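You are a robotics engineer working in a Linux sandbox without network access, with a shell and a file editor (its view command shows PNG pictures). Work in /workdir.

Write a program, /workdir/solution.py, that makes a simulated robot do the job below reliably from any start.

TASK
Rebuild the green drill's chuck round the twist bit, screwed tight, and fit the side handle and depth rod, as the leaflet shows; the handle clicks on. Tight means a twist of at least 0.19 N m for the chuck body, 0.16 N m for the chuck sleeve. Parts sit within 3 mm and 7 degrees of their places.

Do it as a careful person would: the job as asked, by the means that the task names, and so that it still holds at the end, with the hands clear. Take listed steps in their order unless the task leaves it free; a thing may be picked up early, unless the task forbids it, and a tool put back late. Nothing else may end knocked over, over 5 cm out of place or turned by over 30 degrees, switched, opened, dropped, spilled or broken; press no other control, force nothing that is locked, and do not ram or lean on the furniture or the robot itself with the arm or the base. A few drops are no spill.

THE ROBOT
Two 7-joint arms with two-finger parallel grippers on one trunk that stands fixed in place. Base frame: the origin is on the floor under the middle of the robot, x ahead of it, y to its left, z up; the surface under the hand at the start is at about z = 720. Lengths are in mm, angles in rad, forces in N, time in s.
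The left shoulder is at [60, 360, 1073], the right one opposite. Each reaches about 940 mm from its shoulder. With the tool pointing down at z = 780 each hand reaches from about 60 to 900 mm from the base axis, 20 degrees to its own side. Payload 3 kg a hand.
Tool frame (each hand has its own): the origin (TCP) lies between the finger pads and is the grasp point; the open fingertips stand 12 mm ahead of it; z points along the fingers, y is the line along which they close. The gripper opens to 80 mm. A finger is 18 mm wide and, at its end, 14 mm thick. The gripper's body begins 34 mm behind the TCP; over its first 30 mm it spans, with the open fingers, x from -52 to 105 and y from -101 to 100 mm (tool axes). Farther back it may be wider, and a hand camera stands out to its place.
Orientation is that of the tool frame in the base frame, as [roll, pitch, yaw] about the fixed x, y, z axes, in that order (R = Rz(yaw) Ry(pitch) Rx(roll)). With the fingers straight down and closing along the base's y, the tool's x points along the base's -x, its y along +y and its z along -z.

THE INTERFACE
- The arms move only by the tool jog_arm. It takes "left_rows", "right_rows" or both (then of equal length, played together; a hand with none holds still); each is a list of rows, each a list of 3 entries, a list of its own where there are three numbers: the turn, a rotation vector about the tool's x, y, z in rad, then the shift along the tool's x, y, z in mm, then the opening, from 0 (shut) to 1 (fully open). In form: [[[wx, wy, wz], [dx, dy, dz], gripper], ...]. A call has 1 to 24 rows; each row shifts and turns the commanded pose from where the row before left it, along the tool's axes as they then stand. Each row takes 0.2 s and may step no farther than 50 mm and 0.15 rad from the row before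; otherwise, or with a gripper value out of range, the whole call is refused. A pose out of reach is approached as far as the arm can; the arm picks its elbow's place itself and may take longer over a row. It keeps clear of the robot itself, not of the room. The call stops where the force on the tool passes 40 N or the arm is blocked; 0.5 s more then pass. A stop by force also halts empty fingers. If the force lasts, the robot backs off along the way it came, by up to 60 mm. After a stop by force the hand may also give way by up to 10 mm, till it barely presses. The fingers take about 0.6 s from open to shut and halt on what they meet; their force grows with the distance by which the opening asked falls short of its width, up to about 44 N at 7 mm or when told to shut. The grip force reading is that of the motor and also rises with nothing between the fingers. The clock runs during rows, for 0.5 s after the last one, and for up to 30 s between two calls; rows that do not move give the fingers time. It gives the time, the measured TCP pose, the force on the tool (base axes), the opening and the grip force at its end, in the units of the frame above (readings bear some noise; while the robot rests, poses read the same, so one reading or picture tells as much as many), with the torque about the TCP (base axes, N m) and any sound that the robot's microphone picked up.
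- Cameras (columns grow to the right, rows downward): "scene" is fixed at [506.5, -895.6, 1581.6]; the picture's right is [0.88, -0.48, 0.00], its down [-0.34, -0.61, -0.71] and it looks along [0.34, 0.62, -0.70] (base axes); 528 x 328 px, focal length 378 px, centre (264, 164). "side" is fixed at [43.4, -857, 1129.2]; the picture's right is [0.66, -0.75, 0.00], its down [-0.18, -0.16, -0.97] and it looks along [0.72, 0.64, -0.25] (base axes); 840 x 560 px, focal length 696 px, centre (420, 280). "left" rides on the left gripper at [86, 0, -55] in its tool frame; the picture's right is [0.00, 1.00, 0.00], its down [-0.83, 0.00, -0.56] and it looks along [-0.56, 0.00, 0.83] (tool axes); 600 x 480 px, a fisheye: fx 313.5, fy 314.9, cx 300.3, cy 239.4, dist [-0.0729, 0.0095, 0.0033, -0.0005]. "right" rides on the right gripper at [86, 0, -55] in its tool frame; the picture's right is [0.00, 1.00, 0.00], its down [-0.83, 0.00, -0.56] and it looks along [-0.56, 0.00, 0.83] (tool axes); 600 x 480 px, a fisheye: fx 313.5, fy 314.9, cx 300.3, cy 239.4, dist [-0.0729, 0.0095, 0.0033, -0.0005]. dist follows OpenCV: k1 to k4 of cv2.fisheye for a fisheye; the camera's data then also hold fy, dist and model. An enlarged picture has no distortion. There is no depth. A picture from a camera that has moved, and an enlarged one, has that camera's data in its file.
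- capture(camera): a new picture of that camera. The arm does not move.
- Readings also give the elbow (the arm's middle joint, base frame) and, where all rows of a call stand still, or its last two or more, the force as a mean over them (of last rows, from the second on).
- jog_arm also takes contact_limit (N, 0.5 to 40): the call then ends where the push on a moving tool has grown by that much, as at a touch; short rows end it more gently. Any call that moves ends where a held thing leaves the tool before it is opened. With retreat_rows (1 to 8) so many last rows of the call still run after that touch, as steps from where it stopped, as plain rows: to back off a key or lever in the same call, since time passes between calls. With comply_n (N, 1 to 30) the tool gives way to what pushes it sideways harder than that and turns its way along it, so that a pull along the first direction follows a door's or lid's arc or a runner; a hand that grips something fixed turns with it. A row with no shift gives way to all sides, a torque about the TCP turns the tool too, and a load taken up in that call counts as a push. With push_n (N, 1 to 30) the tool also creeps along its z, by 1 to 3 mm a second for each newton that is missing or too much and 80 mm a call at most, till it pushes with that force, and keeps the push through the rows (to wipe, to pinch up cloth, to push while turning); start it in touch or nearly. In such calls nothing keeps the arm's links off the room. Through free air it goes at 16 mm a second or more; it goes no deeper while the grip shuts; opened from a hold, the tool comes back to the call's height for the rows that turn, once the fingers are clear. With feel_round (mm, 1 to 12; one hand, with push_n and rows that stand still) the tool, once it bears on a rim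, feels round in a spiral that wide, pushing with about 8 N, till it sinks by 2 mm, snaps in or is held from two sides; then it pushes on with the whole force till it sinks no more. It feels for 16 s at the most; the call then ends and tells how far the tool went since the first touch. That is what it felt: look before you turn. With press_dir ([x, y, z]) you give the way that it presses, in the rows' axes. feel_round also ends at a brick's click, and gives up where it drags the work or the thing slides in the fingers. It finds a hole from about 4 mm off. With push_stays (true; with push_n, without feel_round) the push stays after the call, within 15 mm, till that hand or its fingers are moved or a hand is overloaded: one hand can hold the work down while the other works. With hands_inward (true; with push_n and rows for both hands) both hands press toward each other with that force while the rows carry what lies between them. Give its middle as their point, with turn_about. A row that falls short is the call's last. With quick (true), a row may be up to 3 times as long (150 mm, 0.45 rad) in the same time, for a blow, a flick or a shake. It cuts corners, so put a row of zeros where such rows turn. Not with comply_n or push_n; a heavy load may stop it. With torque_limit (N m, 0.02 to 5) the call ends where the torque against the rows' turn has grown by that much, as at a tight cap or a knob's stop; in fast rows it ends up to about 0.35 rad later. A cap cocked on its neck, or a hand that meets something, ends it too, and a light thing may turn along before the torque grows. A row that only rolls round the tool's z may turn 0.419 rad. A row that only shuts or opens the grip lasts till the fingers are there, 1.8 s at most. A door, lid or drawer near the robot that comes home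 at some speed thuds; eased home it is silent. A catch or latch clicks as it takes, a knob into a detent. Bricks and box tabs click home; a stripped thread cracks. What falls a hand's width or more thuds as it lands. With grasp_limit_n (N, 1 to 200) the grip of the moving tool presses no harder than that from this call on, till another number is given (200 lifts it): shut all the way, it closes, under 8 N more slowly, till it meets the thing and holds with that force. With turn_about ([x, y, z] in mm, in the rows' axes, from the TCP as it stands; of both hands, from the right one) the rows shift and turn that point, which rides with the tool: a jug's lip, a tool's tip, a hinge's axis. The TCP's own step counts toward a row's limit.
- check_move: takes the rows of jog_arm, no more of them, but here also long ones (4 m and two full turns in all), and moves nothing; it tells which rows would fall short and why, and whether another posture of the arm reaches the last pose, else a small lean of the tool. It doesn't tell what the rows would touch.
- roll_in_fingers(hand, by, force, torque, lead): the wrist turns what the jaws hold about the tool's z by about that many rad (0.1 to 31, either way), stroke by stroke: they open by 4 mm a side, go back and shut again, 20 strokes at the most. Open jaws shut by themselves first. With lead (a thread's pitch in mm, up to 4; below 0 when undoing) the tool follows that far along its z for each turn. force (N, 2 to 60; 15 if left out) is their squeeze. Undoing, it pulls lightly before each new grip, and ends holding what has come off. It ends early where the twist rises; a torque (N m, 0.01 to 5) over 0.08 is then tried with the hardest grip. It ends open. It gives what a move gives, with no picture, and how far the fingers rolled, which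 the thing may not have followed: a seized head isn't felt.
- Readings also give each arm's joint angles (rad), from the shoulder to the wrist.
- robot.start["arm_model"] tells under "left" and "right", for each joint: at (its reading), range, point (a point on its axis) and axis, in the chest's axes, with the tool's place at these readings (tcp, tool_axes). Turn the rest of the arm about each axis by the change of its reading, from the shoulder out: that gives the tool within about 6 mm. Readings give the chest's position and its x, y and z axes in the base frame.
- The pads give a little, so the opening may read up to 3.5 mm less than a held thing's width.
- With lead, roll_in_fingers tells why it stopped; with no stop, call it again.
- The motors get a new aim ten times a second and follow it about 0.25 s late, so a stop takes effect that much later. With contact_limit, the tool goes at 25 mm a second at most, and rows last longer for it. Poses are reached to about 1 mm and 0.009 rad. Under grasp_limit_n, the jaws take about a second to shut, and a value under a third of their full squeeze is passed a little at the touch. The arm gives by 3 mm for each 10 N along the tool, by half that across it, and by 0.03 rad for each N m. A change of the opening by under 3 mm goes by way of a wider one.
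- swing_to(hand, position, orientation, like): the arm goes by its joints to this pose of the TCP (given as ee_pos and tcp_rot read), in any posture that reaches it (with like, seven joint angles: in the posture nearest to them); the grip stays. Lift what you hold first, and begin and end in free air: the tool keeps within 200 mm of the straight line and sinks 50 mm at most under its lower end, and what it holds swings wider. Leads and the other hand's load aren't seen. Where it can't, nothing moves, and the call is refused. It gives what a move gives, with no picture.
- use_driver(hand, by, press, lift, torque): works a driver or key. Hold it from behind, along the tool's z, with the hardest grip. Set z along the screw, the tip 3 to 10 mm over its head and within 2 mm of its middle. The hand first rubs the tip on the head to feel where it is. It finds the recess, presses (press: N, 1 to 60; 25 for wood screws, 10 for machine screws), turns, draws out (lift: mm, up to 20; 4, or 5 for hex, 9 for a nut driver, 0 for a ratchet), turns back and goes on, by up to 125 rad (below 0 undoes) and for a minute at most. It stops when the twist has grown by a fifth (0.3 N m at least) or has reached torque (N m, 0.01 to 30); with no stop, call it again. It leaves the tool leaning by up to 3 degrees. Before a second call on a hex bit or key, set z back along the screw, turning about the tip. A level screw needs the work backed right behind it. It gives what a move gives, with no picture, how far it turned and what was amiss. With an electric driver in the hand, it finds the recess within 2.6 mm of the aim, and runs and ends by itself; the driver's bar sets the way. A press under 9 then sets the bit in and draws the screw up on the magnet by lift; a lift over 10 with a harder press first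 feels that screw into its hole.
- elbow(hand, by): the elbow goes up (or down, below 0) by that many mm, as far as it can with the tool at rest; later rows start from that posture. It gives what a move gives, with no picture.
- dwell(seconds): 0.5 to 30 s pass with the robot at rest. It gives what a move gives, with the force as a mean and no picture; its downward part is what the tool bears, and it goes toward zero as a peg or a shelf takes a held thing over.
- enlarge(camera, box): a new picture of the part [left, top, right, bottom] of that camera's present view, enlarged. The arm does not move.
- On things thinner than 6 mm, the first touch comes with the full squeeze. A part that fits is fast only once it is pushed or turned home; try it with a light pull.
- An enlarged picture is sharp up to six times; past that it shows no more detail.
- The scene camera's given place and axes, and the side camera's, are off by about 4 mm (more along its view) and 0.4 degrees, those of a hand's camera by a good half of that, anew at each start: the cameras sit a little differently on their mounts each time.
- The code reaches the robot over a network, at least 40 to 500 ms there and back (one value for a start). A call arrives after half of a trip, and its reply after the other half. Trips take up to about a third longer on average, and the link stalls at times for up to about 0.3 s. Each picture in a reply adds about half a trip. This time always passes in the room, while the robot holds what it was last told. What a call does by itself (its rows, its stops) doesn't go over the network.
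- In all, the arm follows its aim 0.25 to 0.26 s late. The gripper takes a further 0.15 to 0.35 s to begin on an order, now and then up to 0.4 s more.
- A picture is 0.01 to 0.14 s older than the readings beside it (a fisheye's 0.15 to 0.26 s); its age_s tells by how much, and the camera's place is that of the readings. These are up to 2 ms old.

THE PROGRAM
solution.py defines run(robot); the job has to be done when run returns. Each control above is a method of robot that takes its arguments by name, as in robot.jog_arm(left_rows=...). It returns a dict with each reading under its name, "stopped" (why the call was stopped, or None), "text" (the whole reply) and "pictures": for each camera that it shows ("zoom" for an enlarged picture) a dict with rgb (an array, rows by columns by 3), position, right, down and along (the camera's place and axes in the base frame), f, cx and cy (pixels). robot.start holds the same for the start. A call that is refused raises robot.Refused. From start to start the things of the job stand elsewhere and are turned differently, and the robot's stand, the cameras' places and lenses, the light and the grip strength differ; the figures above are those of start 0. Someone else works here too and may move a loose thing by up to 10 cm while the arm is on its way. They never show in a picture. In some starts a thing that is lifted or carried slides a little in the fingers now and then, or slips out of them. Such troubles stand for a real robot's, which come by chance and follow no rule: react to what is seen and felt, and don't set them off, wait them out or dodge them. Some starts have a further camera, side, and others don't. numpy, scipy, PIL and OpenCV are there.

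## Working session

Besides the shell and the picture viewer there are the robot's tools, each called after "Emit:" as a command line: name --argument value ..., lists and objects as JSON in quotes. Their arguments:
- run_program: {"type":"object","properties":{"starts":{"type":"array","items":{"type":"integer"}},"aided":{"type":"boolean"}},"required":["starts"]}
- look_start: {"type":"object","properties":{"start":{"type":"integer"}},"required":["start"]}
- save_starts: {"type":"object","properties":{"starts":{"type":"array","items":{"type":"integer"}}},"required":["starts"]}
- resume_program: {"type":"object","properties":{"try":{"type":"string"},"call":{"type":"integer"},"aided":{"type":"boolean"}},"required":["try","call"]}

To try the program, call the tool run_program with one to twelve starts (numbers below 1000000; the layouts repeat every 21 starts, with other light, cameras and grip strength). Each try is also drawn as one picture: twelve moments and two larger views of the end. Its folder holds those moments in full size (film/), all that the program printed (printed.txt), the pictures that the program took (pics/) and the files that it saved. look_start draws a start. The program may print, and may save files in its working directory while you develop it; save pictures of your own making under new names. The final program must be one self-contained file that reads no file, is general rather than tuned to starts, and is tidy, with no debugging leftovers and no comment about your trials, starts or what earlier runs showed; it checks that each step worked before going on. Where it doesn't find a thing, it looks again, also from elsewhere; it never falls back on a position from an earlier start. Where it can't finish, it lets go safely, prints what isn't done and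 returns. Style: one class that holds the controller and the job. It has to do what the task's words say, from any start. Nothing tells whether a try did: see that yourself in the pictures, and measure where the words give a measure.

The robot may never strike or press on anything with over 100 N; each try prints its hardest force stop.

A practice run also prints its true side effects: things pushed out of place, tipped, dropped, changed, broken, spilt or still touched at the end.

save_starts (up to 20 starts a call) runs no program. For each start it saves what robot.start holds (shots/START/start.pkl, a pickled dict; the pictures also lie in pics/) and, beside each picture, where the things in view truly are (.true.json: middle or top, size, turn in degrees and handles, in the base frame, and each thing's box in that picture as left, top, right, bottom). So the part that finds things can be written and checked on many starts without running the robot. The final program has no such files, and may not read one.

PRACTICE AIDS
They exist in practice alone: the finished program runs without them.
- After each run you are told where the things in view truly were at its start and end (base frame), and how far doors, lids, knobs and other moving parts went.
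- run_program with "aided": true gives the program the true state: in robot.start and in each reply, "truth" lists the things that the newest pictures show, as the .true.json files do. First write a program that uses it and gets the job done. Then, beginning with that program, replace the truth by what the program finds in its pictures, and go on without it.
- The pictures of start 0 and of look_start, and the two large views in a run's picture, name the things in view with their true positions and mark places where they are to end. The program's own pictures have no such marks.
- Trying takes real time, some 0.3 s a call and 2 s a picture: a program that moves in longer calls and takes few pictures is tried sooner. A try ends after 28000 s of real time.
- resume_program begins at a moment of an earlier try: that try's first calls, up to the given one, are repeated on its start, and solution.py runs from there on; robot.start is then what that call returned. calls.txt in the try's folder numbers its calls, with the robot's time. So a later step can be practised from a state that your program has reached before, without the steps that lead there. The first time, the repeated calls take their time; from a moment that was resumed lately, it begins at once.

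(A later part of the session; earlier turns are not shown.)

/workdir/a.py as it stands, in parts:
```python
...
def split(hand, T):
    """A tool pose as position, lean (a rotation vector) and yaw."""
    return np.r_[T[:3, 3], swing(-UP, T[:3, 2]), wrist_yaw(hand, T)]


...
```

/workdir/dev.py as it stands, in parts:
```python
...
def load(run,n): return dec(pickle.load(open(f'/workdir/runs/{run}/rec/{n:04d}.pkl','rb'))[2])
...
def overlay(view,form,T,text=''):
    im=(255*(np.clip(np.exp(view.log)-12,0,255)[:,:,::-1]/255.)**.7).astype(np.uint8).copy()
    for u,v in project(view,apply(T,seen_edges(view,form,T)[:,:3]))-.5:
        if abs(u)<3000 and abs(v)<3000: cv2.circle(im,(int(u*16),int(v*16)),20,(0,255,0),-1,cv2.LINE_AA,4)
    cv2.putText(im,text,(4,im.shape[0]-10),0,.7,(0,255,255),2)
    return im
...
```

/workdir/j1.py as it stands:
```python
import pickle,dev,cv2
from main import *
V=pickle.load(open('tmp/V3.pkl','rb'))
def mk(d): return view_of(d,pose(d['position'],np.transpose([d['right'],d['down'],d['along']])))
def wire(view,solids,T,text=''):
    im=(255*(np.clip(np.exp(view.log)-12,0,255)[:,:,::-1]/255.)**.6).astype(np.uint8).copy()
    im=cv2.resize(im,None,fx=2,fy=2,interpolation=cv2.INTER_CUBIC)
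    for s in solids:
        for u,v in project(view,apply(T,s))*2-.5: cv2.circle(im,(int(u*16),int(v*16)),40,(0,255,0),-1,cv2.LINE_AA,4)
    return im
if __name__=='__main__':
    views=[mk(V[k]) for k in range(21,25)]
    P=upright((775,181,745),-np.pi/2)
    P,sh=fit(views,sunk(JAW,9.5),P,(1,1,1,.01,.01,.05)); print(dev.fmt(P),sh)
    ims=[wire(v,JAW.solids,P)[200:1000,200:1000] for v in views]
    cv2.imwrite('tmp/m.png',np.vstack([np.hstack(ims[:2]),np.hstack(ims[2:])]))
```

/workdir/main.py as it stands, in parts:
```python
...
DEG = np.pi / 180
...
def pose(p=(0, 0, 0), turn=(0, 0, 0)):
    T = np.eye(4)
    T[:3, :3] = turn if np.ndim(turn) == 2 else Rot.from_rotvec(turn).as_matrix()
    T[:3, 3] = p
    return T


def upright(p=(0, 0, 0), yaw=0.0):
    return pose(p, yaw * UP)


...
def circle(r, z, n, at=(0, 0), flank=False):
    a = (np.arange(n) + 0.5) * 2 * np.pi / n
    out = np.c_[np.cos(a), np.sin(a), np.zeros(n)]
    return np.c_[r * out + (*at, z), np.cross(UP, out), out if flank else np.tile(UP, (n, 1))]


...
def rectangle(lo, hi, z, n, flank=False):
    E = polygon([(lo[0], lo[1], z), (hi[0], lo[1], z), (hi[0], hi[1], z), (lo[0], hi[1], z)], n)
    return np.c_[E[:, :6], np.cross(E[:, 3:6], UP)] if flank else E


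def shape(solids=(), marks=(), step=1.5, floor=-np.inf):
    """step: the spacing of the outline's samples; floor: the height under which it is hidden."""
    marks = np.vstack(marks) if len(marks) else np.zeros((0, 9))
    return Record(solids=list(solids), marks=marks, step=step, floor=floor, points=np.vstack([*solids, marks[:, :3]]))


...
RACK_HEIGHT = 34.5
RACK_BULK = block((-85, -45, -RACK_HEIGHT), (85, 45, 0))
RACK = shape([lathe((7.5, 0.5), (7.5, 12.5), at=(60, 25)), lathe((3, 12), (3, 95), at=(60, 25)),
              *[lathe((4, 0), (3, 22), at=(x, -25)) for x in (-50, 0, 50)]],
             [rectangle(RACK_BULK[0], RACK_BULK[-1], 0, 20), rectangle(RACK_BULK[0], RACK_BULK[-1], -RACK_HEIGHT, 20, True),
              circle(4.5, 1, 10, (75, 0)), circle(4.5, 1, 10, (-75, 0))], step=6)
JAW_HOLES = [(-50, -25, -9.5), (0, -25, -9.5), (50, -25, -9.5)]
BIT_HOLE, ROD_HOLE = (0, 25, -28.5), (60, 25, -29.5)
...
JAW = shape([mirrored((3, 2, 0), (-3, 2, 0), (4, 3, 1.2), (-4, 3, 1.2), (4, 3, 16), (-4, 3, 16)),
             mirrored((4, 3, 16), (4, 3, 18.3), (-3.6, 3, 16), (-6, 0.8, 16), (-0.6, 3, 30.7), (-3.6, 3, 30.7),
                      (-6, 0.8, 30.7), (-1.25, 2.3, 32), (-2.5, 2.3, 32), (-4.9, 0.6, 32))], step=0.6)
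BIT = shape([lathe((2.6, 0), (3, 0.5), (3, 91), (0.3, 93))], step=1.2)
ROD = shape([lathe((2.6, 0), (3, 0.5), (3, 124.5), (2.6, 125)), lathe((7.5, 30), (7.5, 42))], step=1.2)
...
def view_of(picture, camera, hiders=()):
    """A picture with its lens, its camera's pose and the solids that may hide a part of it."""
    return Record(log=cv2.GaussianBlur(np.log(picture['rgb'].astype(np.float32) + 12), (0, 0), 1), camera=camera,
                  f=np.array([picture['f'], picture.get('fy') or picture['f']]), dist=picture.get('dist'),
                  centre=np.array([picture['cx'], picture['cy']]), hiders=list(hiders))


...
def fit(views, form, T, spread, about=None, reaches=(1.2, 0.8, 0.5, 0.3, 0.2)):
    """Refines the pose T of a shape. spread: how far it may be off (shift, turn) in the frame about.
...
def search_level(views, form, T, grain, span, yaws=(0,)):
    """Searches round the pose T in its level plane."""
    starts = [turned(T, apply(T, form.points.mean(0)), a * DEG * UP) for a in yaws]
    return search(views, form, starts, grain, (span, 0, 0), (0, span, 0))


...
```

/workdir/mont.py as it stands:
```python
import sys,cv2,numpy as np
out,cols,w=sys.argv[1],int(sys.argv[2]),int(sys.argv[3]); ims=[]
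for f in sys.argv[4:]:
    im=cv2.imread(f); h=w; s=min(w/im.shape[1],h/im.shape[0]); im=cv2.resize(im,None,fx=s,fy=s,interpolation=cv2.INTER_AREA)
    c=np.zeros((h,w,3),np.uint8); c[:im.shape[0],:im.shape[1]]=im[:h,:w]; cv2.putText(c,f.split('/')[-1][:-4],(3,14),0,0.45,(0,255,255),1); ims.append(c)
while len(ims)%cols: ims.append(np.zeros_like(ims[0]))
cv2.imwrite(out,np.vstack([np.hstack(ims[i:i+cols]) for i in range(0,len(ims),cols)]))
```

```bash
cd /workdir; grep -h "find_fixtures RACK" runs/01[45]*/log.txt | cut -c1-120; grep -h "survey NOSE" runs/01[45]*/log.txt | cut -c1-120; grep -h "pick JAW" runs/015*/log.txt | grep 'z\[745' | cut -c1-150; ls runs | grep 013; cat j2.py | head -40
```

```text
  fit 16 find_fixtures RACK [801.07 130.72 754.5 ] yaw-89.9 tilt0.0 share=0.93 
  fit 16 find_fixtures RACK [801.37 230.66 754.5 ] yaw-90.6 tilt0.0 share=0.88 
  fit 16 find_fixtures RACK [802.26 180.01 754.5 ] yaw-90.4 tilt0.0 share=0.92 
  fit 16 find_fixtures RACK [799.37 131.17 754.5 ] yaw-90.1 tilt0.0 share=0.94 
  fit 16 find_fixtures RACK [801.23 130.69 754.5 ] yaw-90.0 tilt0.0 share=0.96 
  fit 16 find_fixtures RACK [800.88 230.42 754.5 ] yaw-90.3 tilt0.0 share=0.87 
  fit 16 find_fixtures RACK [801.81 180.34 754.5 ] yaw-90.4 tilt0.0 share=0.93 
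  fit 16 find_fixtures RACK [800.17 130.12 754.5 ] yaw-90.2 tilt0.0 share=0.92 
  fit 16 find_fixtures RACK [800.91 128.04 754.5 ] yaw-90.3 tilt0.0 share=0.92 
  fit 16 find_fixtures RACK [800.85 230.32 754.5 ] yaw-90.2 tilt0.0 share=0.89 
  fit 23 survey NOSE [ 780.45 -129.52  939.45] yaw-89.7 tilt0.0 share=0.82 
  fit 24 survey NOSE [780.22 -29.95 939.39] yaw-89.8 tilt0.0 share=0.93 
  fit 23 survey NOSE [780.24 -79.83 939.61] yaw-90.2 tilt0.0 share=0.89 
  fit 24 survey NOSE [ 780.01 -129.67  939.62] yaw-89.9 tilt0.0 share=0.84 
  fit 23 survey NOSE [ 780.44 -129.55  939.49] yaw-89.7 tilt0.0 share=0.81 
  fit 24 survey NOSE [780.22 -29.72 939.39] yaw-89.8 tilt0.0 share=0.92 
  fit 23 survey NOSE [780.15 -79.99 939.49] yaw-89.8 tilt0.0 share=0.91 
  fit 23 survey NOSE [ 780.19 -129.58  939.61] yaw-89.7 tilt0.0 share=0.93 
  fit 24 survey NOSE [ 780.13 -129.78  939.52] yaw-90.5 tilt0.0 share=0.83 
  fit 24 survey NOSE [779.85 -29.48 939.84] yaw-89.7 tilt0.0 share=0.90 
  fit 109 pick JAW [774.96 181.35 744.86] yaw-90.0 tilt0.1 share=0.67 err[-0.   1.4 -0.1] true yaw-90.0 tilt0 z[745.0, 777.0]
  fit 150 pick JAW [772.8  129.83 745.25] yaw-90.0 tilt0.3 share=0.71 err[-2.2 -0.1  0.2] true yaw-90.0 tilt0 z[745.0, 777.0]
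  fit 190 pick JAW [772.36  79.89 745.19] yaw-90.0 tilt0.3 share=0.72 err[-2.7 -0.   0.2] true yaw-90.0 tilt0 z[745.0, 777.0]
  fit 175 pick JAW [775.08 280.25 744.73] yaw-90.3 tilt0.2 share=0.78 err[ 0.   0.3 -0.3] true yaw-90.0 tilt0 z[745.0, 777.0]
  fit 117 pick JAW [775.19 230.42 744.81] yaw-90.4 tilt0.3 share=0.67 err[ 0.1  0.5 -0.2] true yaw-90.0 tilt0 z[745.0, 777.0]
  fit 140 pick JAW [774.92 180.36 744.67] yaw-90.2 tilt0.2 share=0.84 err[-0.1  0.4 -0.3] true yaw-90.0 tilt0 z[745.0, 777.0]
  fit 182 pick JAW [775.34 130.51 744.41] yaw-90.2 tilt0.7 share=0.78 err[ 0.4  0.3 -0.6] true yaw-90.0 tilt0 z[745.0, 777.0]
  fit 220 pick JAW [774.13  80.76 744.76] yaw-90.2 tilt0.6 share=0.56 err[-0.9  0.6 -0.2] true yaw-90.0 tilt0 z[745.0, 777.0]
  fit 141 pick JAW [774.76 181.05 744.88] yaw-90.3 tilt0.1 share=0.65 err[-0.2  1.1 -0.1] true yaw-90.0 tilt0 z[745.0, 777.0]
  fit 130 pick JAW [774.85 280.35 744.65] yaw-90.2 tilt0.2 share=0.78 err[-0.1  0.4 -0.4] true yaw-90.0 tilt0 z[745.0, 777.0]
013_start22
013_start23
013_start25
013_start26
013_start27
013_start28
013_start29
013_start33
013_start34
013_start35
013_start38
013_start40
import pickle,dev,cv2,sys
from main import *
from j1 import wire
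def jaw(c=1.2,w=1.0,xt=-1.25):
    return shape([mirrored((4-w,3-w,0),(w-4,3-w,0),(4,3,c),(-4,3,c),(4,3,16),(-4,3,16)),
      mirrored((4,3,16),(4,3,18.3),(-3.6,3,16),(-6,.8,16),(-.6,3,30.7),(-3.6,3,30.7),(-6,.8,30.7),(xt,2.3,32),(-2.5,2.3,32),(-4.9,.6,32))],step=.6)
ims=[]
for run in ['014_start0','014_start1','014_start3','014_start13']:
    V=dev.views(run)
    for n,d in V.items():
        if d['part']!='chuck jaw' or 'check_hold' not in d['stack']: continue
        v,_=dev.view(run,n,V); T=d['T']; pads=T@pose((0,0,PAD))
        t=min([t for t in d['truth'] if 'jaw' in t['name']],key=lambda t:np.linalg.norm(T[:3,3]-t['centre']))
        out=[]
        for form in (jaw(),jaw(1.6),jaw(2)):
            P=search([v],form,[T@d['hold']],.5,9*T[:3,0],9*T[:3,2])
            P,sh=fit([v],form,P,(3,.4,3,.01,.05,.03),pads)
            out.append(f"{P[2,3]:.1f} pitch{np.degrees(np.arcsin(P[2,0])):.1f} {sh:.2f} {np.round(apply(P,(-1,0,16))-t['centre'],1)}")
        print(run,n,t['tilt'],t['foot_top_z'],out)
```

```bash
cd /workdir; for s in 0 1 2 5 7 13; do echo == $s; grep -E "confirm|check_hold" runs/015_start$s/log.txt | cut -c1-150; done; cat shots/0/pics/000_scene.true.json | python -c "
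import json,sys
d=json.load(sys.stdin)
for t in d['things']: print({k:v for k,v in t.items() if k!='box'})"
```

```text
== 0
  fit 36 check_hold HANDLE [ 780.83 -129.18  969.08] yaw-90.4 tilt0.6 share=0.79 err[ 0.   0.9 -0.6] true yaw-90.0 tilt0 z[970.0, 1000.0]
  fit 36 check_hold HANDLE [ 780.9  -128.99  968.96] yaw-90.3 tilt0.7 share=0.79 err[ 0.1  1.1 -0.6] true yaw-90.0 tilt0 z[970.0, 1000.0]
  fit 36 check_hold HANDLE [ 780.9  -128.99  968.96] yaw-90.3 tilt0.7 share=0.79 err[ 0.1  1.1 -0.6] true yaw-90.0 tilt0 z[970.0, 1000.0]
  fit 49 confirm HANDLE [ 780.35 -129.05  917.19] yaw-89.9 tilt0.6 share=0.75 err[ 0.4  1.2 -0.7] true yaw-90.0 tilt0 z[918.0, 948.0]
  fit 58 check_hold BODY [ 781.42 -130.27  969.87] yaw0.0 tilt0.6 share=0.96 err[ 1.2 -0.2 -0.1] true yaw166.0 tilt0 z[971.0, 1004.0]
  fit 119 check_hold JAW [651.15  -7.61 763.05] yaw-0.1 tilt2.1 share=1.00 err[-0.4  0.4  0. ] true yaw0.0 tilt0 z[763.0, 795.0]
  fit 135 check_hold JAW [ 786.13 -120.82 1003.91] yaw50.4 tilt1.4 share=0.95 err[ 0.2  1.1 -1.1] true yaw50.0 tilt1 z[1005.0, 1037.0]
  fit 145 confirm JAW [ 787.13 -121.09  960.19] yaw50.4 tilt0.2 share=0.95 err[ 1.5  1.1 -1.8] true yaw49.0 tilt0 z[962.0, 994.0]
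  fit 158 check_hold JAW [648.66  -6.77 765.22] yaw179.6 tilt3.0 share=0.41 err[-0.3  1.1  0.2] true yaw180.0 tilt2 z[765.0, 797.0]
  fit 158 check_hold JAW [648.98  -8.07 764.53] yaw179.5 tilt5.3 share=0.47 err[-0.1  0.4 -0.5] true yaw180.0 tilt2 z[765.0, 797.0]
  fit 158 check_hold JAW [648.99  -8.04 764.56] yaw179.5 tilt5.6 share=0.47 err[-0.1  0.5 -0.5] true yaw180.0 tilt2 z[765.0, 797.0]
  fit 176 check_hold JAW [ 773.59 -126.51 1000.11] yaw169.7 tilt1.9 share=0.87 err[ 1.   0.3 -0.9] true yaw171.0 tilt1 z[1001.0, 1033.0]
  fit 186 confirm JAW [ 771.16 -128.15  961.22] yaw170.4 tilt0.3 share=0.92 err[ 0.1 -0.2 -0.8] true yaw171.0 tilt0 z[962.0, 994.0]
  fit 200 check_hold JAW [647.96  -6.11 766.08] yaw179.9 tilt3.7 share=0.49 err[-0.1  1.9  0. ] true yaw-179.0 tilt3 z[766.0, 798.0]
  fit 200 check_hold JAW [648.15  -6.52 765.86] yaw-180.0 tilt3.9 share=0.53 err[ 0.   1.6 -0.2] true yaw-179.0 tilt3 z[766.0, 798.0]
  fit 200 check_hold JAW [648.15  -6.91 765.69] yaw-179.7 tilt6.1 share=0.44 err[ 0.1  1.8 -0.4] true yaw-179.0 tilt3 z[766.0, 798.0]
  fit 218 check_hold JAW [ 781.11 -137.67 1001.77] yaw-70.1 tilt2.5 share=0.85 err[ 0.   1.6 -1.2] true yaw-69.0 tilt0 z[1003.0, 1035.0]
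  fit 227 confirm JAW [ 782.98 -138.07  961.5 ] yaw-69.6 tilt0.4 share=0.94 err[-0.3 -0.1 -0.5] true yaw-70.0 tilt0 z[962.0, 994.0]
  fit 239 check_hold BIT [ 776.21 -129.19 1008.72] yaw-19.7 tilt2.9 share=0.75 err[ 3.4 -1.   1.2] true yaw-60.0 tilt0 z[1008.0, 1101.0]
  fit 239 check_hold BIT [ 777.32 -129.56 1001.62] yaw-19.5 tilt2.7 share=0.71 err[ 4.4 -1.3 -5.9] true yaw-60.0 tilt0 z[1008.0, 1101.0]
  fit 239 check_hold BIT [ 776.52 -129.29 1002.31] yaw-19.5 tilt3.7 share=0.71 err[ 4.4 -1.3 -5.3] true yaw-60.0 tilt0 z[1008.0, 1101.0]
  fit 248 confirm BIT [ 784.84 -131.37  962.18] yaw-19.0 tilt0.4 share=0.68 err[ 4.5 -1.3 -0.3] true yaw-61.0 tilt0 z[962.0, 1055.0]
== 1
  fit 53 check_hold HANDLE [578.13 108.23 765.26] yaw-119.9 tilt0.3 share=0.36 err[-0.4 -0.6 -1.6] true yaw-120.0 tilt6 z[763.0, 800.0]
  fit 53 check_hold HANDLE [578.3  108.85 764.05] yaw-120.0 tilt0.5 share=0.35 err[-0.1 -0.1 -2.6] true yaw-120.0 tilt6 z[763.0, 800.0]
  fit 53 check_hold HANDLE [578.3  108.85 764.05] yaw-120.0 tilt0.5 share=0.35 err[-0.1 -0.1 -2.6] true yaw-120.0 tilt6 z[763.0, 800.0]
  fit 87 check_hold HANDLE [579.15 108.75 763.07] yaw-119.9 tilt0.5 share=0.40 err[ 0.6  0.1 -1.1] true yaw-120.0 tilt6 z[761.0, 798.0]
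  fit 87 check_hold HANDLE [578.75 108.   762.79] yaw-119.9 tilt0.5 share=0.41 err[ 0.2 -0.7 -1.4] true yaw-120.0 tilt6 z[761.0, 798.0]
  fit 87 check_hold HANDLE [578.75 108.   762.79] yaw-119.9 tilt0.5 share=0.41 err[ 0.2 -0.7 -1.4] true yaw-120.0 tilt6 z[761.0, 798.0]
  fit 106 check_hold HANDLE [779.13 -29.84 969.61] yaw-89.7 tilt0.6 share=0.52 err[-0.3  0.4 -1.3] true yaw-90.0 tilt1 z[970.0, 1002.0]
  fit 106 check_hold HANDLE [779.17 -30.21 969.7 ] yaw-89.4 tilt0.9 share=0.64 err[-0.4 -0.2 -0.8] true yaw-90.0 tilt1 z[970.0, 1002.0]
  fit 106 check_hold HANDLE [779.17 -30.21 969.7 ] yaw-89.4 tilt0.9 share=0.64 err[-0.4 -0.2 -0.8] true yaw-90.0 tilt1 z[970.0, 1002.0]
  fit 117 confirm HANDLE [780.1  -30.12 917.3 ] yaw-89.7 tilt0.3 share=0.69 err[-0.1  0.  -0.5] true yaw-90.0 tilt0 z[918.0, 948.0]
  fit 127 check_hold BODY [779.04 -29.51 970.15] yaw-0.1 tilt1.1 share=0.98 err[ 0.7 -0.5 -0.9] true yaw74.0 tilt0 z[971.0, 1004.0]
  fit 182 check_hold JAW [625.56  -3.81 768.22] yaw0.1 tilt0.5 share=0.99 err[-0.3  0.2  0.2] true yaw0.0 tilt1 z[768.0, 800.0]
  fit 198 check_hold JAW [ 781.85  -20.92 1003.61] yaw81.2 tilt0.9 share=0.97 err[ 0.6  0.9 -0.4] true yaw81.0 tilt0 z[1004.0, 1036.0]
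  fit 204 confirm JAW [780.98 -24.25 964.45] yaw81.5 tilt0.2 share=0.75 err[-0.1 -3.3  2.4] true yaw82.0 tilt0 z[962.0, 994.0]
== 2
  fit 51 check_hold HANDLE [598.76   1.54 764.39] yaw-90.0 tilt0.3 share=0.74 err[-0.3  0.7 -1.5] true yaw-90.0 tilt0 z[765.0, 796.0]
  fit 51 check_hold HANDLE [598.67   0.74 764.14] yaw-90.3 tilt0.4 share=0.84 err[-0.2 -0.  -1.8] true yaw-90.0 tilt0 z[765.0, 796.0]
  fit 67 check_hold HANDLE [ 779.67 -126.76  969.44] yaw-89.6 tilt0.2 share=0.73 err[ 0.4  0.5 -0.5] true yaw-90.0 tilt0 z[970.0, 1000.0]
  fit 67 check_hold HANDLE [ 779.84 -126.09  969.06] yaw-89.6 tilt0.4 share=0.74 err[ 0.5  1.  -0.6] true yaw-90.0 tilt0 z[970.0, 1000.0]
  fit 67 check_hold HANDLE [ 779.84 -126.09  969.06] yaw-89.6 tilt0.4 share=0.74 err[ 0.5  1.  -0.6] true yaw-90.0 tilt0 z[970.0, 1000.0]
  fit 78 confirm HANDLE [ 779.99 -129.55  917.47] yaw-90.0 tilt0.7 share=0.75 err[ 0.1  0.7 -0.5] true yaw-90.0 tilt0 z[918.0, 948.0]
  fit 88 check_hold BODY [ 780.33 -131.53  971.15] yaw0.0 tilt0.8 share=0.97 err[ 1.1 -0.5 -0.9] true yaw68.0 tilt0 z[972.0, 1005.0]
  fit 150 check_hold JAW [650.46  -5.48 764.26] yaw-0.2 tilt0.9 share=1.00 err[ 0.2 -0.5 -0.8] true yaw0.0 tilt0 z[765.0, 797.0]
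  fit 168 check_hold JAW [ 783.81 -120.74 1002.45] yaw75.6 tilt0.2 share=0.94 err[-0.4  0.2 -0.6] true yaw76.0 tilt0 z[1003.0, 1035.0]
  fit 177 confirm JAW [ 782.25 -120.17  960.66] yaw75.3 tilt0.1 share=0.91 err[ 0.   0.8 -1.3] true yaw75.0 tilt0 z[962.0, 994.0]
  fit 191 check_hold JAW [648.12  -5.52 766.91] yaw179.0 tilt0.7 share=0.85 err[ 0.  -1.4 -1.1] true yaw179.0 tilt2 z[768.0, 800.0]
  fit 207 check_hold JAW [ 772.3  -131.61 1004.71] yaw-165.2 tilt2.0 share=0.86 err[-0.3  0.5 -0.3] true yaw-165.0 tilt0 z[1005.0, 1037.0]
  fit 216 confirm JAW [ 771.31 -131.89  961.13] yaw-164.7 tilt0.1 share=0.90 err[ 0.3  0.4 -0.9] true yaw-165.0 tilt0 z[962.0, 994.0]
  fit 229 check_hold JAW [651.69  -3.74 764.7 ] yaw-61.4 tilt2.7 share=0.53 err[-0.3 -0.4 -0.3] true yaw-61.0 tilt2 z[765.0, 797.0]
  fit 229 check_hold JAW [652.32  -3.15 764.17] yaw-60.3 tilt2.2 share=0.80 err[ 0.4  0.2 -0.8] true yaw-61.0 tilt2 z[765.0, 797.0]
  fit 245 check_hold JAW [ 786.93 -137.38 1002.04] yaw-44.6 tilt0.5 share=1.00 err[ 0.1  0.2 -1. ] true yaw-45.0 tilt1 z[1003.0, 1035.0]
  fit 255 confirm JAW [ 787.53 -136.84  960.79] yaw-44.7 tilt0.3 share=0.98 err[ 0.8 -0.2 -1.2] true yaw-45.0 tilt0 z[962.0, 994.0]
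  fit 269 check_hold BIT [ 777.79 -130.59 1008.71] yaw-14.9 tilt1.7 share=0.83 err[ 3.1 -1.1  0.2] true yaw-55.0 tilt0 z[1008.0, 1101.0]
  fit 279 confirm BIT [ 785.2 -130.8  962.1] yaw-14.4 tilt0.9 share=0.70 err[ 4.5 -0.7 -0.4] true yaw-55.0 tilt0 z[962.0, 1055.0]
  fit 295 check_hold BIT [ 778.59 -130.06 1009.61] yaw-4.7 tilt2.4 share=0.85 err[2.5 0.1 0.1] true yaw-55.0 tilt1 z[1009.0, 1103.0]
  fit 306 confirm BIT [ 785.31 -129.47  961.88] yaw-4.9 tilt0.5 share=0.69 err[ 5.  -0.6 -0.6] true yaw-50.0 tilt0 z[962.0, 1055.0]
  fit 319 check_hold SLEEVE [ 780.62 -130.29 1062.71] yaw135.4 tilt0.5 share=0.92 err[ 0.6 -0.1 -0.3] true yaw-174.0 tilt0 z[1063.0, 1099.0]
  fit 410 confirm SLEEVE [ 780.18 -129.79  955.49] yaw75.3 tilt0.2 share=0.88 err[0.2 0.3 0.5] true yaw178.0 tilt0 z[955.0, 991.0]
  fit 427 check_hold ROD [ 781.22 -169.39  950.27] yaw-0.2 tilt0.3 share=0.91 err[ 2.   0.4 -1.2] true yaw-30.0 tilt1 z[951.0, 1076.0]
  fit 437 check_hold ROD [ 779.17 -169.65  951.02] yaw-0.3 tilt1.0 share=0.92 err[ 2.3  0.2 -1.5] true yaw-24.0 tilt1 z[952.0, 1077.0]
  fit 449 confirm ROD [ 779.69 -169.63  905.91] yaw0.0 tilt1.3 share=0.94 err[ 1.1  0.5 -0.6] true yaw-24.0 tilt0 z[906.0, 1031.0]
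== 5
  fit 38 check_hold HANDLE [ 779.26 -129.36  967.45] yaw-90.9 tilt0.2 share=0.73 err[-0.1  0.9 -0.5] true yaw-91.0 tilt0 z[968.0, 999.0]
  fit 38 check_hold HANDLE [ 779.26 -129.36  967.45] yaw-90.9 tilt0.2 share=0.73 err[-0.1  0.9 -0.5] true yaw-91.0 tilt0 z[968.0, 999.0]
  fit 38 check_hold HANDLE [ 779.26 -129.36  967.45] yaw-90.9 tilt0.2 share=0.73 err[-0.1  0.9 -0.5] true yaw-91.0 tilt0 z[968.0, 999.0]
  fit 50 confirm HANDLE [ 780.12 -129.14  917.18] yaw-90.5 tilt0.2 share=0.75 err[-0.5  1.1 -0.8] true yaw-91.0 tilt0 z[918.0, 948.0]
  fit 64 check_hold BODY [602.5   -3.07 763.08] yaw10.1 tilt1.0 share=0.70 err[ 3.2 -0.1 -0.9] true yaw-111.0 tilt0 z[765.0, 798.0]
  fit 64 check_hold BODY [602.57  -3.05 763.67] yaw10.1 tilt2.8 share=0.73 err[ 2.7 -0.2 -0.4] true yaw-111.0 tilt0 z[765.0, 798.0]
  fit 64 check_hold BODY [599.33  -3.47 764.22] yaw10.3 tilt1.4 share=0.68 err[ 0.7 -0.4  0.2] true yaw-111.0 tilt0 z[765.0, 798.0]
  fit 82 check_hold BODY [ 779.31 -129.75  972.74] yaw-0.0 tilt0.7 share=0.99 err[ 1.1  0.3 -0.3] true yaw-112.0 tilt0 z[974.0, 1007.0]
  fit 149 check_hold JAW [603.78  -3.57 765.38] yaw0.3 tilt1.3 share=0.87 err[ 0.4 -0.6 -0.6] true yaw0.0 tilt0 z[766.0, 798.0]
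  fit 165 check_hold JAW [ 792.19 -126.88 1006.04] yaw14.4 tilt1.7 share=0.89 err[-0.2 -0.3 -1. ] true yaw14.0 tilt0 z[1007.0, 1039.0]
  fit 174 confirm JAW [ 791.16 -126.58  960.37] yaw13.5 tilt0.2 share=0.93 err[ 2.2  0.1 -1.6] true yaw14.0 tilt0 z[962.0, 994.0]
== 7
  fit 37 check_hold HANDLE [578.8  108.09 766.86] yaw-119.7 tilt0.1 share=0.38 err[-0.7  0.4  3.7] true yaw-120.0 tilt4 z[757.0, 800.0]
  fit 37 check_hold HANDLE [578.94 108.14 764.71] yaw-119.8 tilt3.4 share=0.77 err[ 0.2  0.8 -0.8] true yaw-120.0 tilt4 z[757.0, 800.0]
  fit 37 check_hold HANDLE [578.94 108.14 764.71] yaw-119.8 tilt3.4 share=0.77 err[ 0.2  0.8 -0.8] true yaw-120.0 tilt4 z[757.0, 800.0]
  fit 54 check_hold HANDLE [780.82 -28.81 971.59] yaw-89.4 tilt0.3 share=0.74 err[-0.6  0.4 -0.3] true yaw-90.0 tilt0 z[972.0, 1002.0]
  fit 54 check_hold HANDLE [780.83 -28.77 971.57] yaw-89.4 tilt0.3 share=0.74 err[-0.6  0.4 -0.3] true yaw-90.0 tilt0 z[972.0, 1002.0]
  fit 54 check_hold HANDLE [780.83 -28.77 971.57] yaw-89.4 tilt0.3 share=0.74 err[-0.6  0.4 -0.3] true yaw-90.0 tilt0 z[972.0, 1002.0]
  fit 65 confirm HANDLE [779.79 -29.76 917.49] yaw-89.5 tilt0.6 share=0.76 err[-0.4  0.5 -0.6] true yaw-90.0 tilt0 z[918.0, 948.0]
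  fit 76 check_hold BODY [781.01 -29.91 972.54] yaw-0.3 tilt0.4 share=0.97 err[ 0.9  0.  -0.5] true yaw-106.0 tilt0 z[973.0, 1007.0]
  fit 139 check_hold JAW [ 788.54  -27.65 1003.89] yaw21.1 tilt4.5 share=0.94 err[ 0.4  0.2 -0.2] true yaw21.0 tilt3 z[1004.0, 1037.0]
  fit 148 confirm JAW [790.91 -25.79 960.25] yaw20.9 tilt0.1 share=0.94 err[ 2.   0.9 -1.7] true yaw21.0 tilt0 z[962.0, 994.0]
== 13
  fit 39 check_hold HANDLE [780.5  -80.7  969.81] yaw-90.3 tilt0.1 share=0.76 err[-0.3  0.6 -0.3] true yaw-91.0 tilt1 z[969.0, 1001.0]
  fit 39 check_hold HANDLE [780.62 -81.06 970.  ] yaw-90.3 tilt0.2 share=0.76 err[-0.2  0.2 -0.2] true yaw-91.0 tilt1 z[969.0, 1001.0]
  fit 39 check_hold HANDLE [780.62 -81.06 970.  ] yaw-90.3 tilt0.2 share=0.76 err[-0.2  0.2 -0.2] true yaw-91.0 tilt1 z[969.0, 1001.0]
  fit 50 confirm HANDLE [779.71 -79.63 917.35] yaw-89.5 tilt0.4 share=0.70 err[-0.7  0.6 -0.7] true yaw-90.0 tilt0 z[918.0, 948.0]
  fit 62 check_hold BODY [781.3  -80.09 970.93] yaw-0.3 tilt0.5 share=1.00 err[ 1.2 -0.2 -1.1] true yaw-28.0 tilt0 z[972.0, 1005.0]
  fit 125 check_hold JAW [628.35  -6.25 763.68] yaw0.3 tilt1.7 share=0.98 err[-0.1 -0.3 -0.4] true yaw0.0 tilt0 z[764.0, 796.0]
  fit 142 check_hold JAW [ 779.5   -68.52 1003.31] yaw93.9 tilt0.5 share=1.00 err[-0.5  0.4 -0.7] true yaw94.0 tilt0 z[1004.0, 1036.0]
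  fit 152 confirm JAW [779.72 -70.6  958.48] yaw93.1 tilt0.1 share=0.80 err[-0.2  0.4 -3.5] true yaw93.0 tilt0 z[962.0, 994.0]
{'name': 'chuck jaw', 'centre': [775.0, 181.0, 761.0], 'size': [10.0, 6.0, 32.0], 'yaw': -90.0, 'tilt': 0, 'foot_top_z': [745.0, 777.0]}
{'name': 'chuck jaw', 'centre': [775.0, 131.0, 761.0], 'size': [10.0, 6.0, 32.0], 'yaw': -90.0, 'tilt': 0, 'foot_top_z': [745.0, 777.0]}
{'name': 'chuck jaw', 'centre': [775.0, 81.0, 761.0], 'size': [10.0, 6.0, 32.0], 'yaw': -90.0, 'tilt': 0, 'foot_top_z': [745.0, 777.0]}
{'name': 'lacing twist bit', 'centre': [825.0, 130.0, 772.0], 'size': [6.0, 6.0, 93.0], 'yaw': -90.0, 'tilt': 0, 'foot_top_z': [726.0, 819.0]}
{'name': 'depth rod', 'centre': [825.0, 70.0, 787.0], 'size': [15.0, 15.0, 125.0], 'yaw': -90.0, 'tilt': 0, 'foot_top_z': [725.0, 850.0]}
{'name': 'side handle', 'centre': [673.0, -37.0, 735.0], 'size': [186.0, 58.0, 30.0], 'yaw': -134.0, 'tilt': 0, 'foot_top_z': [720.0, 750.0]}
{'name': 'chuck body', 'centre': [820.0, -442.0, 736.0], 'size': [39.0, 39.0, 33.0], 'yaw': 166.0, 'tilt': 0, 'foot_top_z': [720.0, 753.0]}
{'name': 'chuck sleeve', 'centre': [703.0, -510.0, 738.0], 'size': [43.0, 43.0, 36.0], 'yaw': -21.0, 'tilt': 0, 'foot_top_z': [720.0, 756.0]}
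```

```bash
cd /workdir; ls; python - <<'E'
import pickle
V=pickle.load(open('tmp/V3.pkl','rb'))
print(type(V), len(V))
for k in (25,26,27):
    v=V[k]; print({a:(b.shape if hasattr(b,'shape') and b.size>20 else b) for a,b in (v.items() if isinstance(v,dict) else vars(v).items())})
E
```

```text
__pycache__
a.py
b.py
ba1.py
base.py
build.sh
core.py
dev.py
ef.py
exp.py
f1.py
f2.py
f3.py
g1.py
g2.py
g3.py
g4.py
ik.py
j1.py
j2.py
job.py
l1.py
lib.py
main.py
mont.py
old
p1.py
p2.py
pics
pl.sh
runs
s1.py
s2.py
s3.py
shots
solution.py
start0
steps.py
t1.py
t2.py
t3.py
tmp
tr.py
<class 'list'> 28
{'position': array([629.60994707, 118.60170068, 979.45148914]), 'right': array([ 0.00357398,  0.99998522, -0.00409679]), 'down': array([7.18450518e-01, 2.81590006e-04, 6.95500377e-01]), 'along': array([ 0.69549125, -0.00542905, -0.71843889]), 'f': 765.7, 'cx': 297.8, 'cy': 307.0, 'age_s': 0.155, 'rgb': (600, 600, 3), 'h': 'left', 'p': array([722.8, 119. , 940.4]), 'R': array([[-0.98541384, -0.00115146,  0.17017119],
       [-0.00156942,  0.99999607, -0.00232163],
       [-0.17016785, -0.00255484, -0.98541178]]), 'log': (600, 600, 3)}
{'position': array([694.83736096, 258.07144883, 975.88053347]), 'right': array([0.76956303, 0.6385515 , 0.00497239]), 'down': array([ 0.45388609, -0.55245335,  0.69905273]), 'along': array([ 0.44912818, -0.53570824, -0.71497731]), 'f': 765.2, 'cx': 309.9, 'cy': 307.2, 'age_s': 0.162, 'rgb': (600, 600, 3), 'h': 'left', 'p': array([755.3, 186.9, 937.3]), 'R': array([[-0.63140247,  0.76652538,  0.1173446 ],
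       [ 0.75542931,  0.64218121, -0.13011477],
       [-0.17509278,  0.00649076, -0.98453054]]), 'log': (600, 600, 3)}
{'position': array([654.23961026,  30.46998289, 976.6640507 ]), 'right': array([-0.49421697,  0.86933785, -0.00113127]), 'down': array([0.62298042, 0.35507014, 0.69693084]), 'along': array([ 0.60627004,  0.34373029, -0.71706215]), 'f': 766.1, 'cx': 303.8, 'cy': 304.1, 'age_s': 0.175, 'rgb': (600, 600, 3), 'h': 'left', 'p': array([734.9,  77.3, 937.8]), 'R': array([[-8.54084428e-01, -4.98322397e-01,  1.49045561e-01],
       [-4.90823984e-01,  8.66991711e-01,  8.61231039e-02],
       [-1.72138338e-01,  4.01265852e-04, -9.85072704e-01]]), 'log': (600, 600, 3)}
```

```bash
cd /workdir; cat > r1.py <<'E'
import pickle,dev
from main import *
V=pickle.load(open('tmp/V3.pkl','rb'))
SEATS=[(JAW,h) for h in JAW_HOLES]+[(BIT,BIT_HOLE),(ROD,ROD_HOLE)]
R2=shape([s+h for f,h in SEATS for s in f.solids],[rectangle(RACK_BULK[0], RACK_BULK[-1], 0, 30), rectangle(RACK_BULK[0], RACK_BULK[-1], -RACK_HEIGHT, 20, True),
              circle(4.5, 1, 10, (75, 0)), circle(4.5, 1, 10, (-75, 0))],step=2,floor=1)
for k in (25,26,27):
    p=V[k]; v=view_of(p,pose(p['position'],np.transpose([p[a] for a in('right','down','along')])))
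    for nm,F in (('old',RACK),('new',R2)):
        P=upright((801,131,754.5),-90.4*DEG)
        P=search_level([v],F,P,.5,4,(-1,0,1)); P,sh=fit([v],F,P,(3,3,.3,0,0,.02))
        print(k,nm,dev.fmt(P),sh)
    cv2.imwrite(f'tmp/r{k}.png',dev.overlay(v,F,P))
E
python r1.py; python mont.py tmp/m.png 3 600 tmp/r25.png tmp/r26.png tmp/r27.png
```

```text
25 old [800.38 130.68 754.41] yaw-90.1 tilt0.0 0.67505366
25 new [800.42 130.61 754.2 ] yaw-90.1 tilt0.0 0.79528415
26 old [800.38 129.78 754.33] yaw-90.1 tilt0.0 0.7810231
26 new [800.4  129.84 754.11] yaw-90.1 tilt0.0 0.8996186
27 old [800.45 130.9  754.42] yaw-90.2 tilt0.0 0.7716572
27 new [800.5  130.93 754.21] yaw-90.2 tilt0.0 0.8530495
```

View /workdir/tmp/m.png

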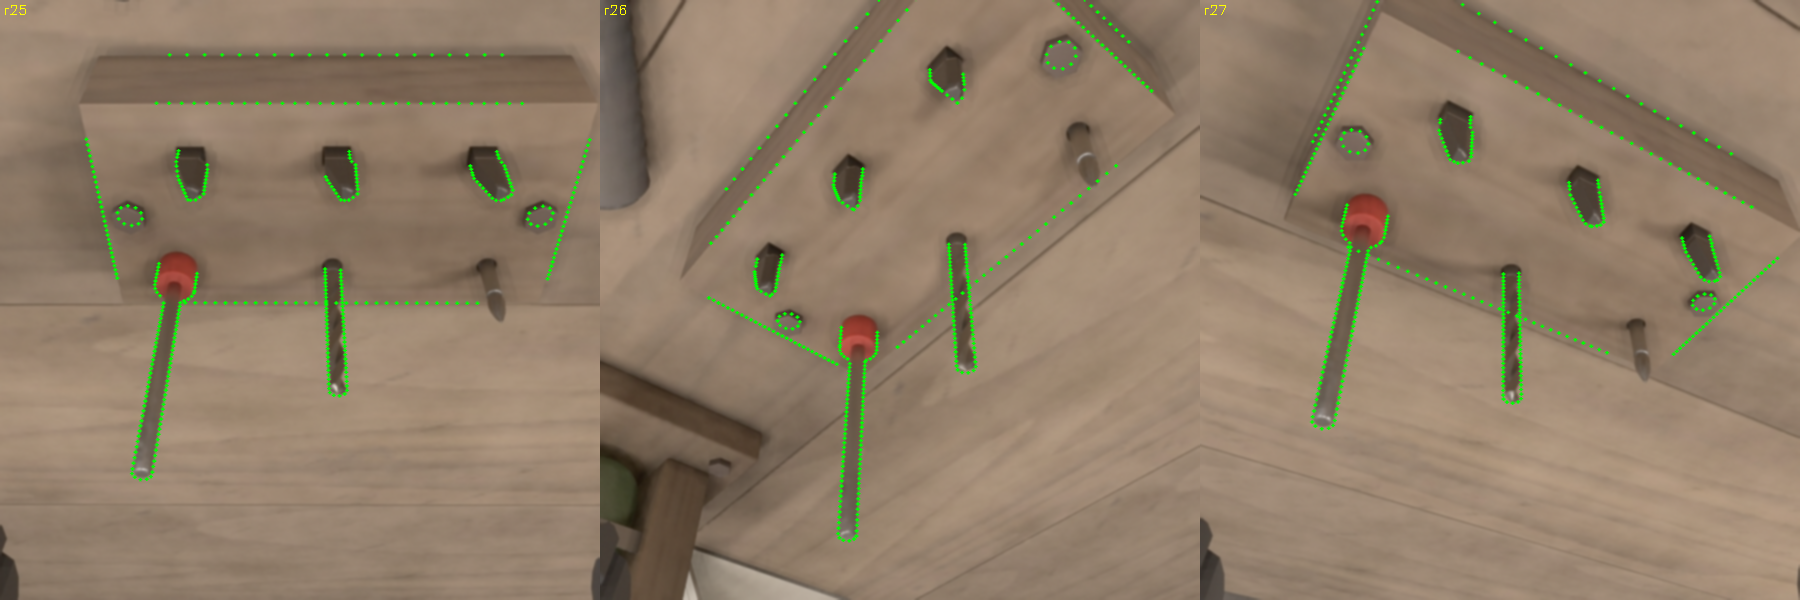

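```bash
cd /workdir; python - <<'E'
import json
for n in range(20):
    tr=json.load(open(f'shots/{n}/pics/000_scene.true.json'))['things']
    print(n,[(t['name'].split()[-1],t['centre'][:2],t['size'][2]) for t in tr if 'jaw' not in t['name']])
E
```

```text
0 [('bit', [825.0, 130.0], 93.0), ('rod', [825.0, 70.0], 125.0), ('handle', [673.0, -37.0], 30.0), ('body', [820.0, -442.0], 33.0), ('sleeve', [703.0, -510.0], 36.0)]
1 [('bit', [825.0, 230.0], 93.0), ('rod', [825.0, 170.0], 125.0), ('handle', [691.0, 372.0], 30.0), ('body', [725.0, -301.0], 33.0), ('sleeve', [637.0, -168.0], 36.0)]
2 [('bit', [825.0, 130.0], 93.0), ('rod', [825.0, 70.0], 125.0), ('handle', [656.0, -32.0], 30.0), ('body', [663.0, -268.0], 33.0), ('sleeve', [787.0, -377.0], 36.0)]
3 [('bit', [825.0, 130.0], 93.0), ('rod', [825.0, 70.0], 125.0), ('handle', [669.0, 132.0], 30.0), ('body', [656.0, -159.0], 33.0), ('sleeve', [650.0, -300.0], 36.0), ('burr', [825.0, 190.0], 60.0)]
4 [('bit', [825.0, 180.0], 93.0), ('rod', [825.0, 120.0], 125.0), ('handle', [647.0, -76.0], 30.0), ('body', [797.0, -316.0], 33.0), ('sleeve', [882.0, -126.0], 36.0)]
5 [('bit', [825.0, 130.0], 93.0), ('rod', [825.0, 70.0], 125.0), ('handle', [696.0, 10.0], 30.0), ('body', [698.0, -118.0], 33.0), ('sleeve', [705.0, -438.0], 36.0), ('burr', [825.0, 190.0], 60.0)]
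6 [('bit', [825.0, 130.0], 93.0), ('rod', [825.0, 70.0], 125.0), ('handle', [666.0, 61.0], 30.0), ('body', [847.0, -344.0], 33.0), ('sleeve', [634.0, -140.0], 36.0), ('burr', [825.0, 190.0], 60.0)]
7 [('bit', [825.0, 230.0], 93.0), ('rod', [825.0, 170.0], 125.0), ('handle', [710.0, 183.0], 30.0), ('body', [782.0, -368.0], 33.0), ('sleeve', [666.0, -340.0], 36.0), ('burr', [825.0, 290.0], 60.0)]
8 [('bit', [825.0, 230.0], 93.0), ('rod', [825.0, 170.0], 125.0), ('handle', [678.0, 209.0], 30.0), ('body', [823.0, -383.0], 33.0), ('sleeve', [698.0, 24.0], 36.0)]
9 [('bit', [825.0, 230.0], 93.0), ('rod', [825.0, 170.0], 125.0), ('handle', [633.0, 77.0], 30.0), ('body', [702.0, -247.0], 33.0), ('sleeve', [637.0, -434.0], 36.0)]
10 [('bit', [825.0, 130.0], 93.0), ('rod', [825.0, 70.0], 125.0), ('handle', [665.0, -21.0], 30.0), ('body', [709.0, -385.0], 33.0), ('sleeve', [679.0, -170.0], 36.0)]
11 [('bit', [825.0, 130.0], 93.0), ('rod', [825.0, 70.0], 125.0), ('handle', [686.0, 201.0], 30.0), ('body', [625.0, -143.0], 33.0), ('sleeve', [701.0, -424.0], 36.0)]
12 [('bit', [825.0, 130.0], 93.0), ('rod', [825.0, 70.0], 125.0), ('handle', [636.0, -136.0], 30.0), ('body', [753.0, -532.0], 33.0), ('sleeve', [594.0, -376.0], 36.0)]
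13 [('bit', [825.0, 180.0], 93.0), ('rod', [825.0, 120.0], 125.0), ('handle', [660.0, 17.0], 30.0), ('body', [631.0, -243.0], 33.0), ('sleeve', [757.0, -411.0], 36.0), ('burr', [825.0, 240.0], 60.0)]
14 [('bit', [825.0, 130.0], 93.0), ('rod', [825.0, 70.0], 125.0), ('handle', [689.0, 27.0], 30.0), ('body', [740.0, -367.0], 33.0), ('sleeve', [596.0, -234.0], 36.0)]
15 [('bit', [825.0, 230.0], 93.0), ('rod', [825.0, 170.0], 125.0), ('handle', [665.0, 261.0], 30.0), ('body', [701.0, -249.0], 33.0), ('sleeve', [637.0, -325.0], 36.0), ('burr', [825.0, 290.0], 60.0)]
16 [('bit', [825.0, 130.0], 93.0), ('rod', [825.0, 70.0], 125.0), ('handle', [671.0, 128.0], 30.0), ('body', [631.0, -190.0], 33.0), ('sleeve', [766.0, -365.0], 36.0)]
17 [('bit', [825.0, 230.0], 93.0), ('rod', [825.0, 170.0], 125.0), ('handle', [654.0, 251.0], 30.0), ('body', [639.0, -261.0], 33.0), ('sleeve', [789.0, -290.0], 36.0)]
18 [('bit', [825.0, 130.0], 93.0), ('rod', [825.0, 70.0], 125.0), ('handle', [688.0, 287.0], 30.0), ('body', [614.0, -33.0], 33.0), ('sleeve', [674.0, -277.0], 36.0)]
19 [('bit', [825.0, 180.0], 93.0), ('rod', [825.0, 120.0], 125.0), ('handle', [630.0, -24.0], 30.0), ('body', [584.0, -280.0], 33.0), ('sleeve', [779.0, -388.0], 36.0)]
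```

```bash
cd /workdir; cp a.py old/a15.py; cp b.py old/b15.py; python - <<'E'
import dev
r=dev.load('015_start2',71); print({k:v for k,v in r.items() if k not in('truth',)})
E
```

```text
{'stopped': "stopped in row 15 (right hand): the force on the tool changed by as much as was asked; the commanded pose now lies on the row's line, as far along as the tool got", 'text': "time: 141.1\nleft_ee_pos: [480.3, 377.1, 1036.2]\nleft_tcp_rot: [3.134, -0.005, -3.136]\nleft_ft_force: [0.1, 0.8, -0.1]\nleft_moment: [0.02, 0.01, 0.01]\nleft_width: 51.5\nleft_finger_force: 0.1\nleft_joint angles: [-0.161, -0.342, 0.119, 2.527, 0.04, 0.96, -0.066]\nleft_elbow: [33.8, 346.8, 1396.8]\nright_ee_pos: [780.0, -129.9, 934.1]\nright_tcp_rot: [-3.142, 0.002, -1.929]\nright_ft_force: [5.0, 1.1, -1.9]\nright_moment: [0.24, 0.69, -0.03]\nright_width: 57.1\nright_finger_force: 43.0\nright_joint angles: [0.208, 0.815, 0.154, 1.206, -0.122, 1.131, -0.848]\nright_elbow: [337.4, -289.2, 1232.7]\nright joints allow a turn about the tool's z of: [3.142, -2.967]\nchest position: [0.0, 0.1, 1073.1]\nchest axes: [[1.0, 0.0, -0.0001], [0.0, 1.0, 0.0], [0.0001, 0.0, 1.0]]\nheard: snap\nstopped in row 15 (right hand): the force on the tool changed by as much as was asked; the commanded pose now lies on the row's line, as far along as the tool got", 'time': 141.1, 'left_ee_pos': [480.3, 377.1, 1036.2], 'left_tcp_rot': [3.134, -0.005, -3.136], 'left_ft_force': [0.1, 0.8, -0.1], 'left_moment': [0.02, 0.01, 0.01], 'left_width': 51.5, 'left_finger_force': 0.1, 'left_joint angles': [-0.161, -0.342, 0.119, 2.527, 0.04, 0.96, -0.066], 'left_elbow': [33.8, 346.8, 1396.8], 'right_ee_pos': [780.0, -129.9, 934.1], 'right_tcp_rot': [-3.142, 0.002, -1.929], 'right_ft_force': [5.0, 1.1, -1.9], 'right_moment': [0.24, 0.69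, -0.03], 'right_width': 57.1, 'right_finger_force': 43.0, 'right_joint angles': [0.208, 0.815, 0.154, 1.206, -0.122, 1.131, -0.848], 'right_elbow': [337.4, -289.2, 1232.7], "right joints allow a turn about the tool's z of": [3.142, -2.967], 'chest position': [0.0, 0.1, 1073.1], 'chest axes': [[1.0, 0.0, -0.0001], [0.0, 1.0, 0.0], [0.0001, 0.0, 1.0]], 'heard': 'snap', 'stopped in row 15 (right hand)': "the force on the tool changed by as much as was asked; the commanded pose now lies on the row's line, as far along as the tool got", 'pictures': {}}
```

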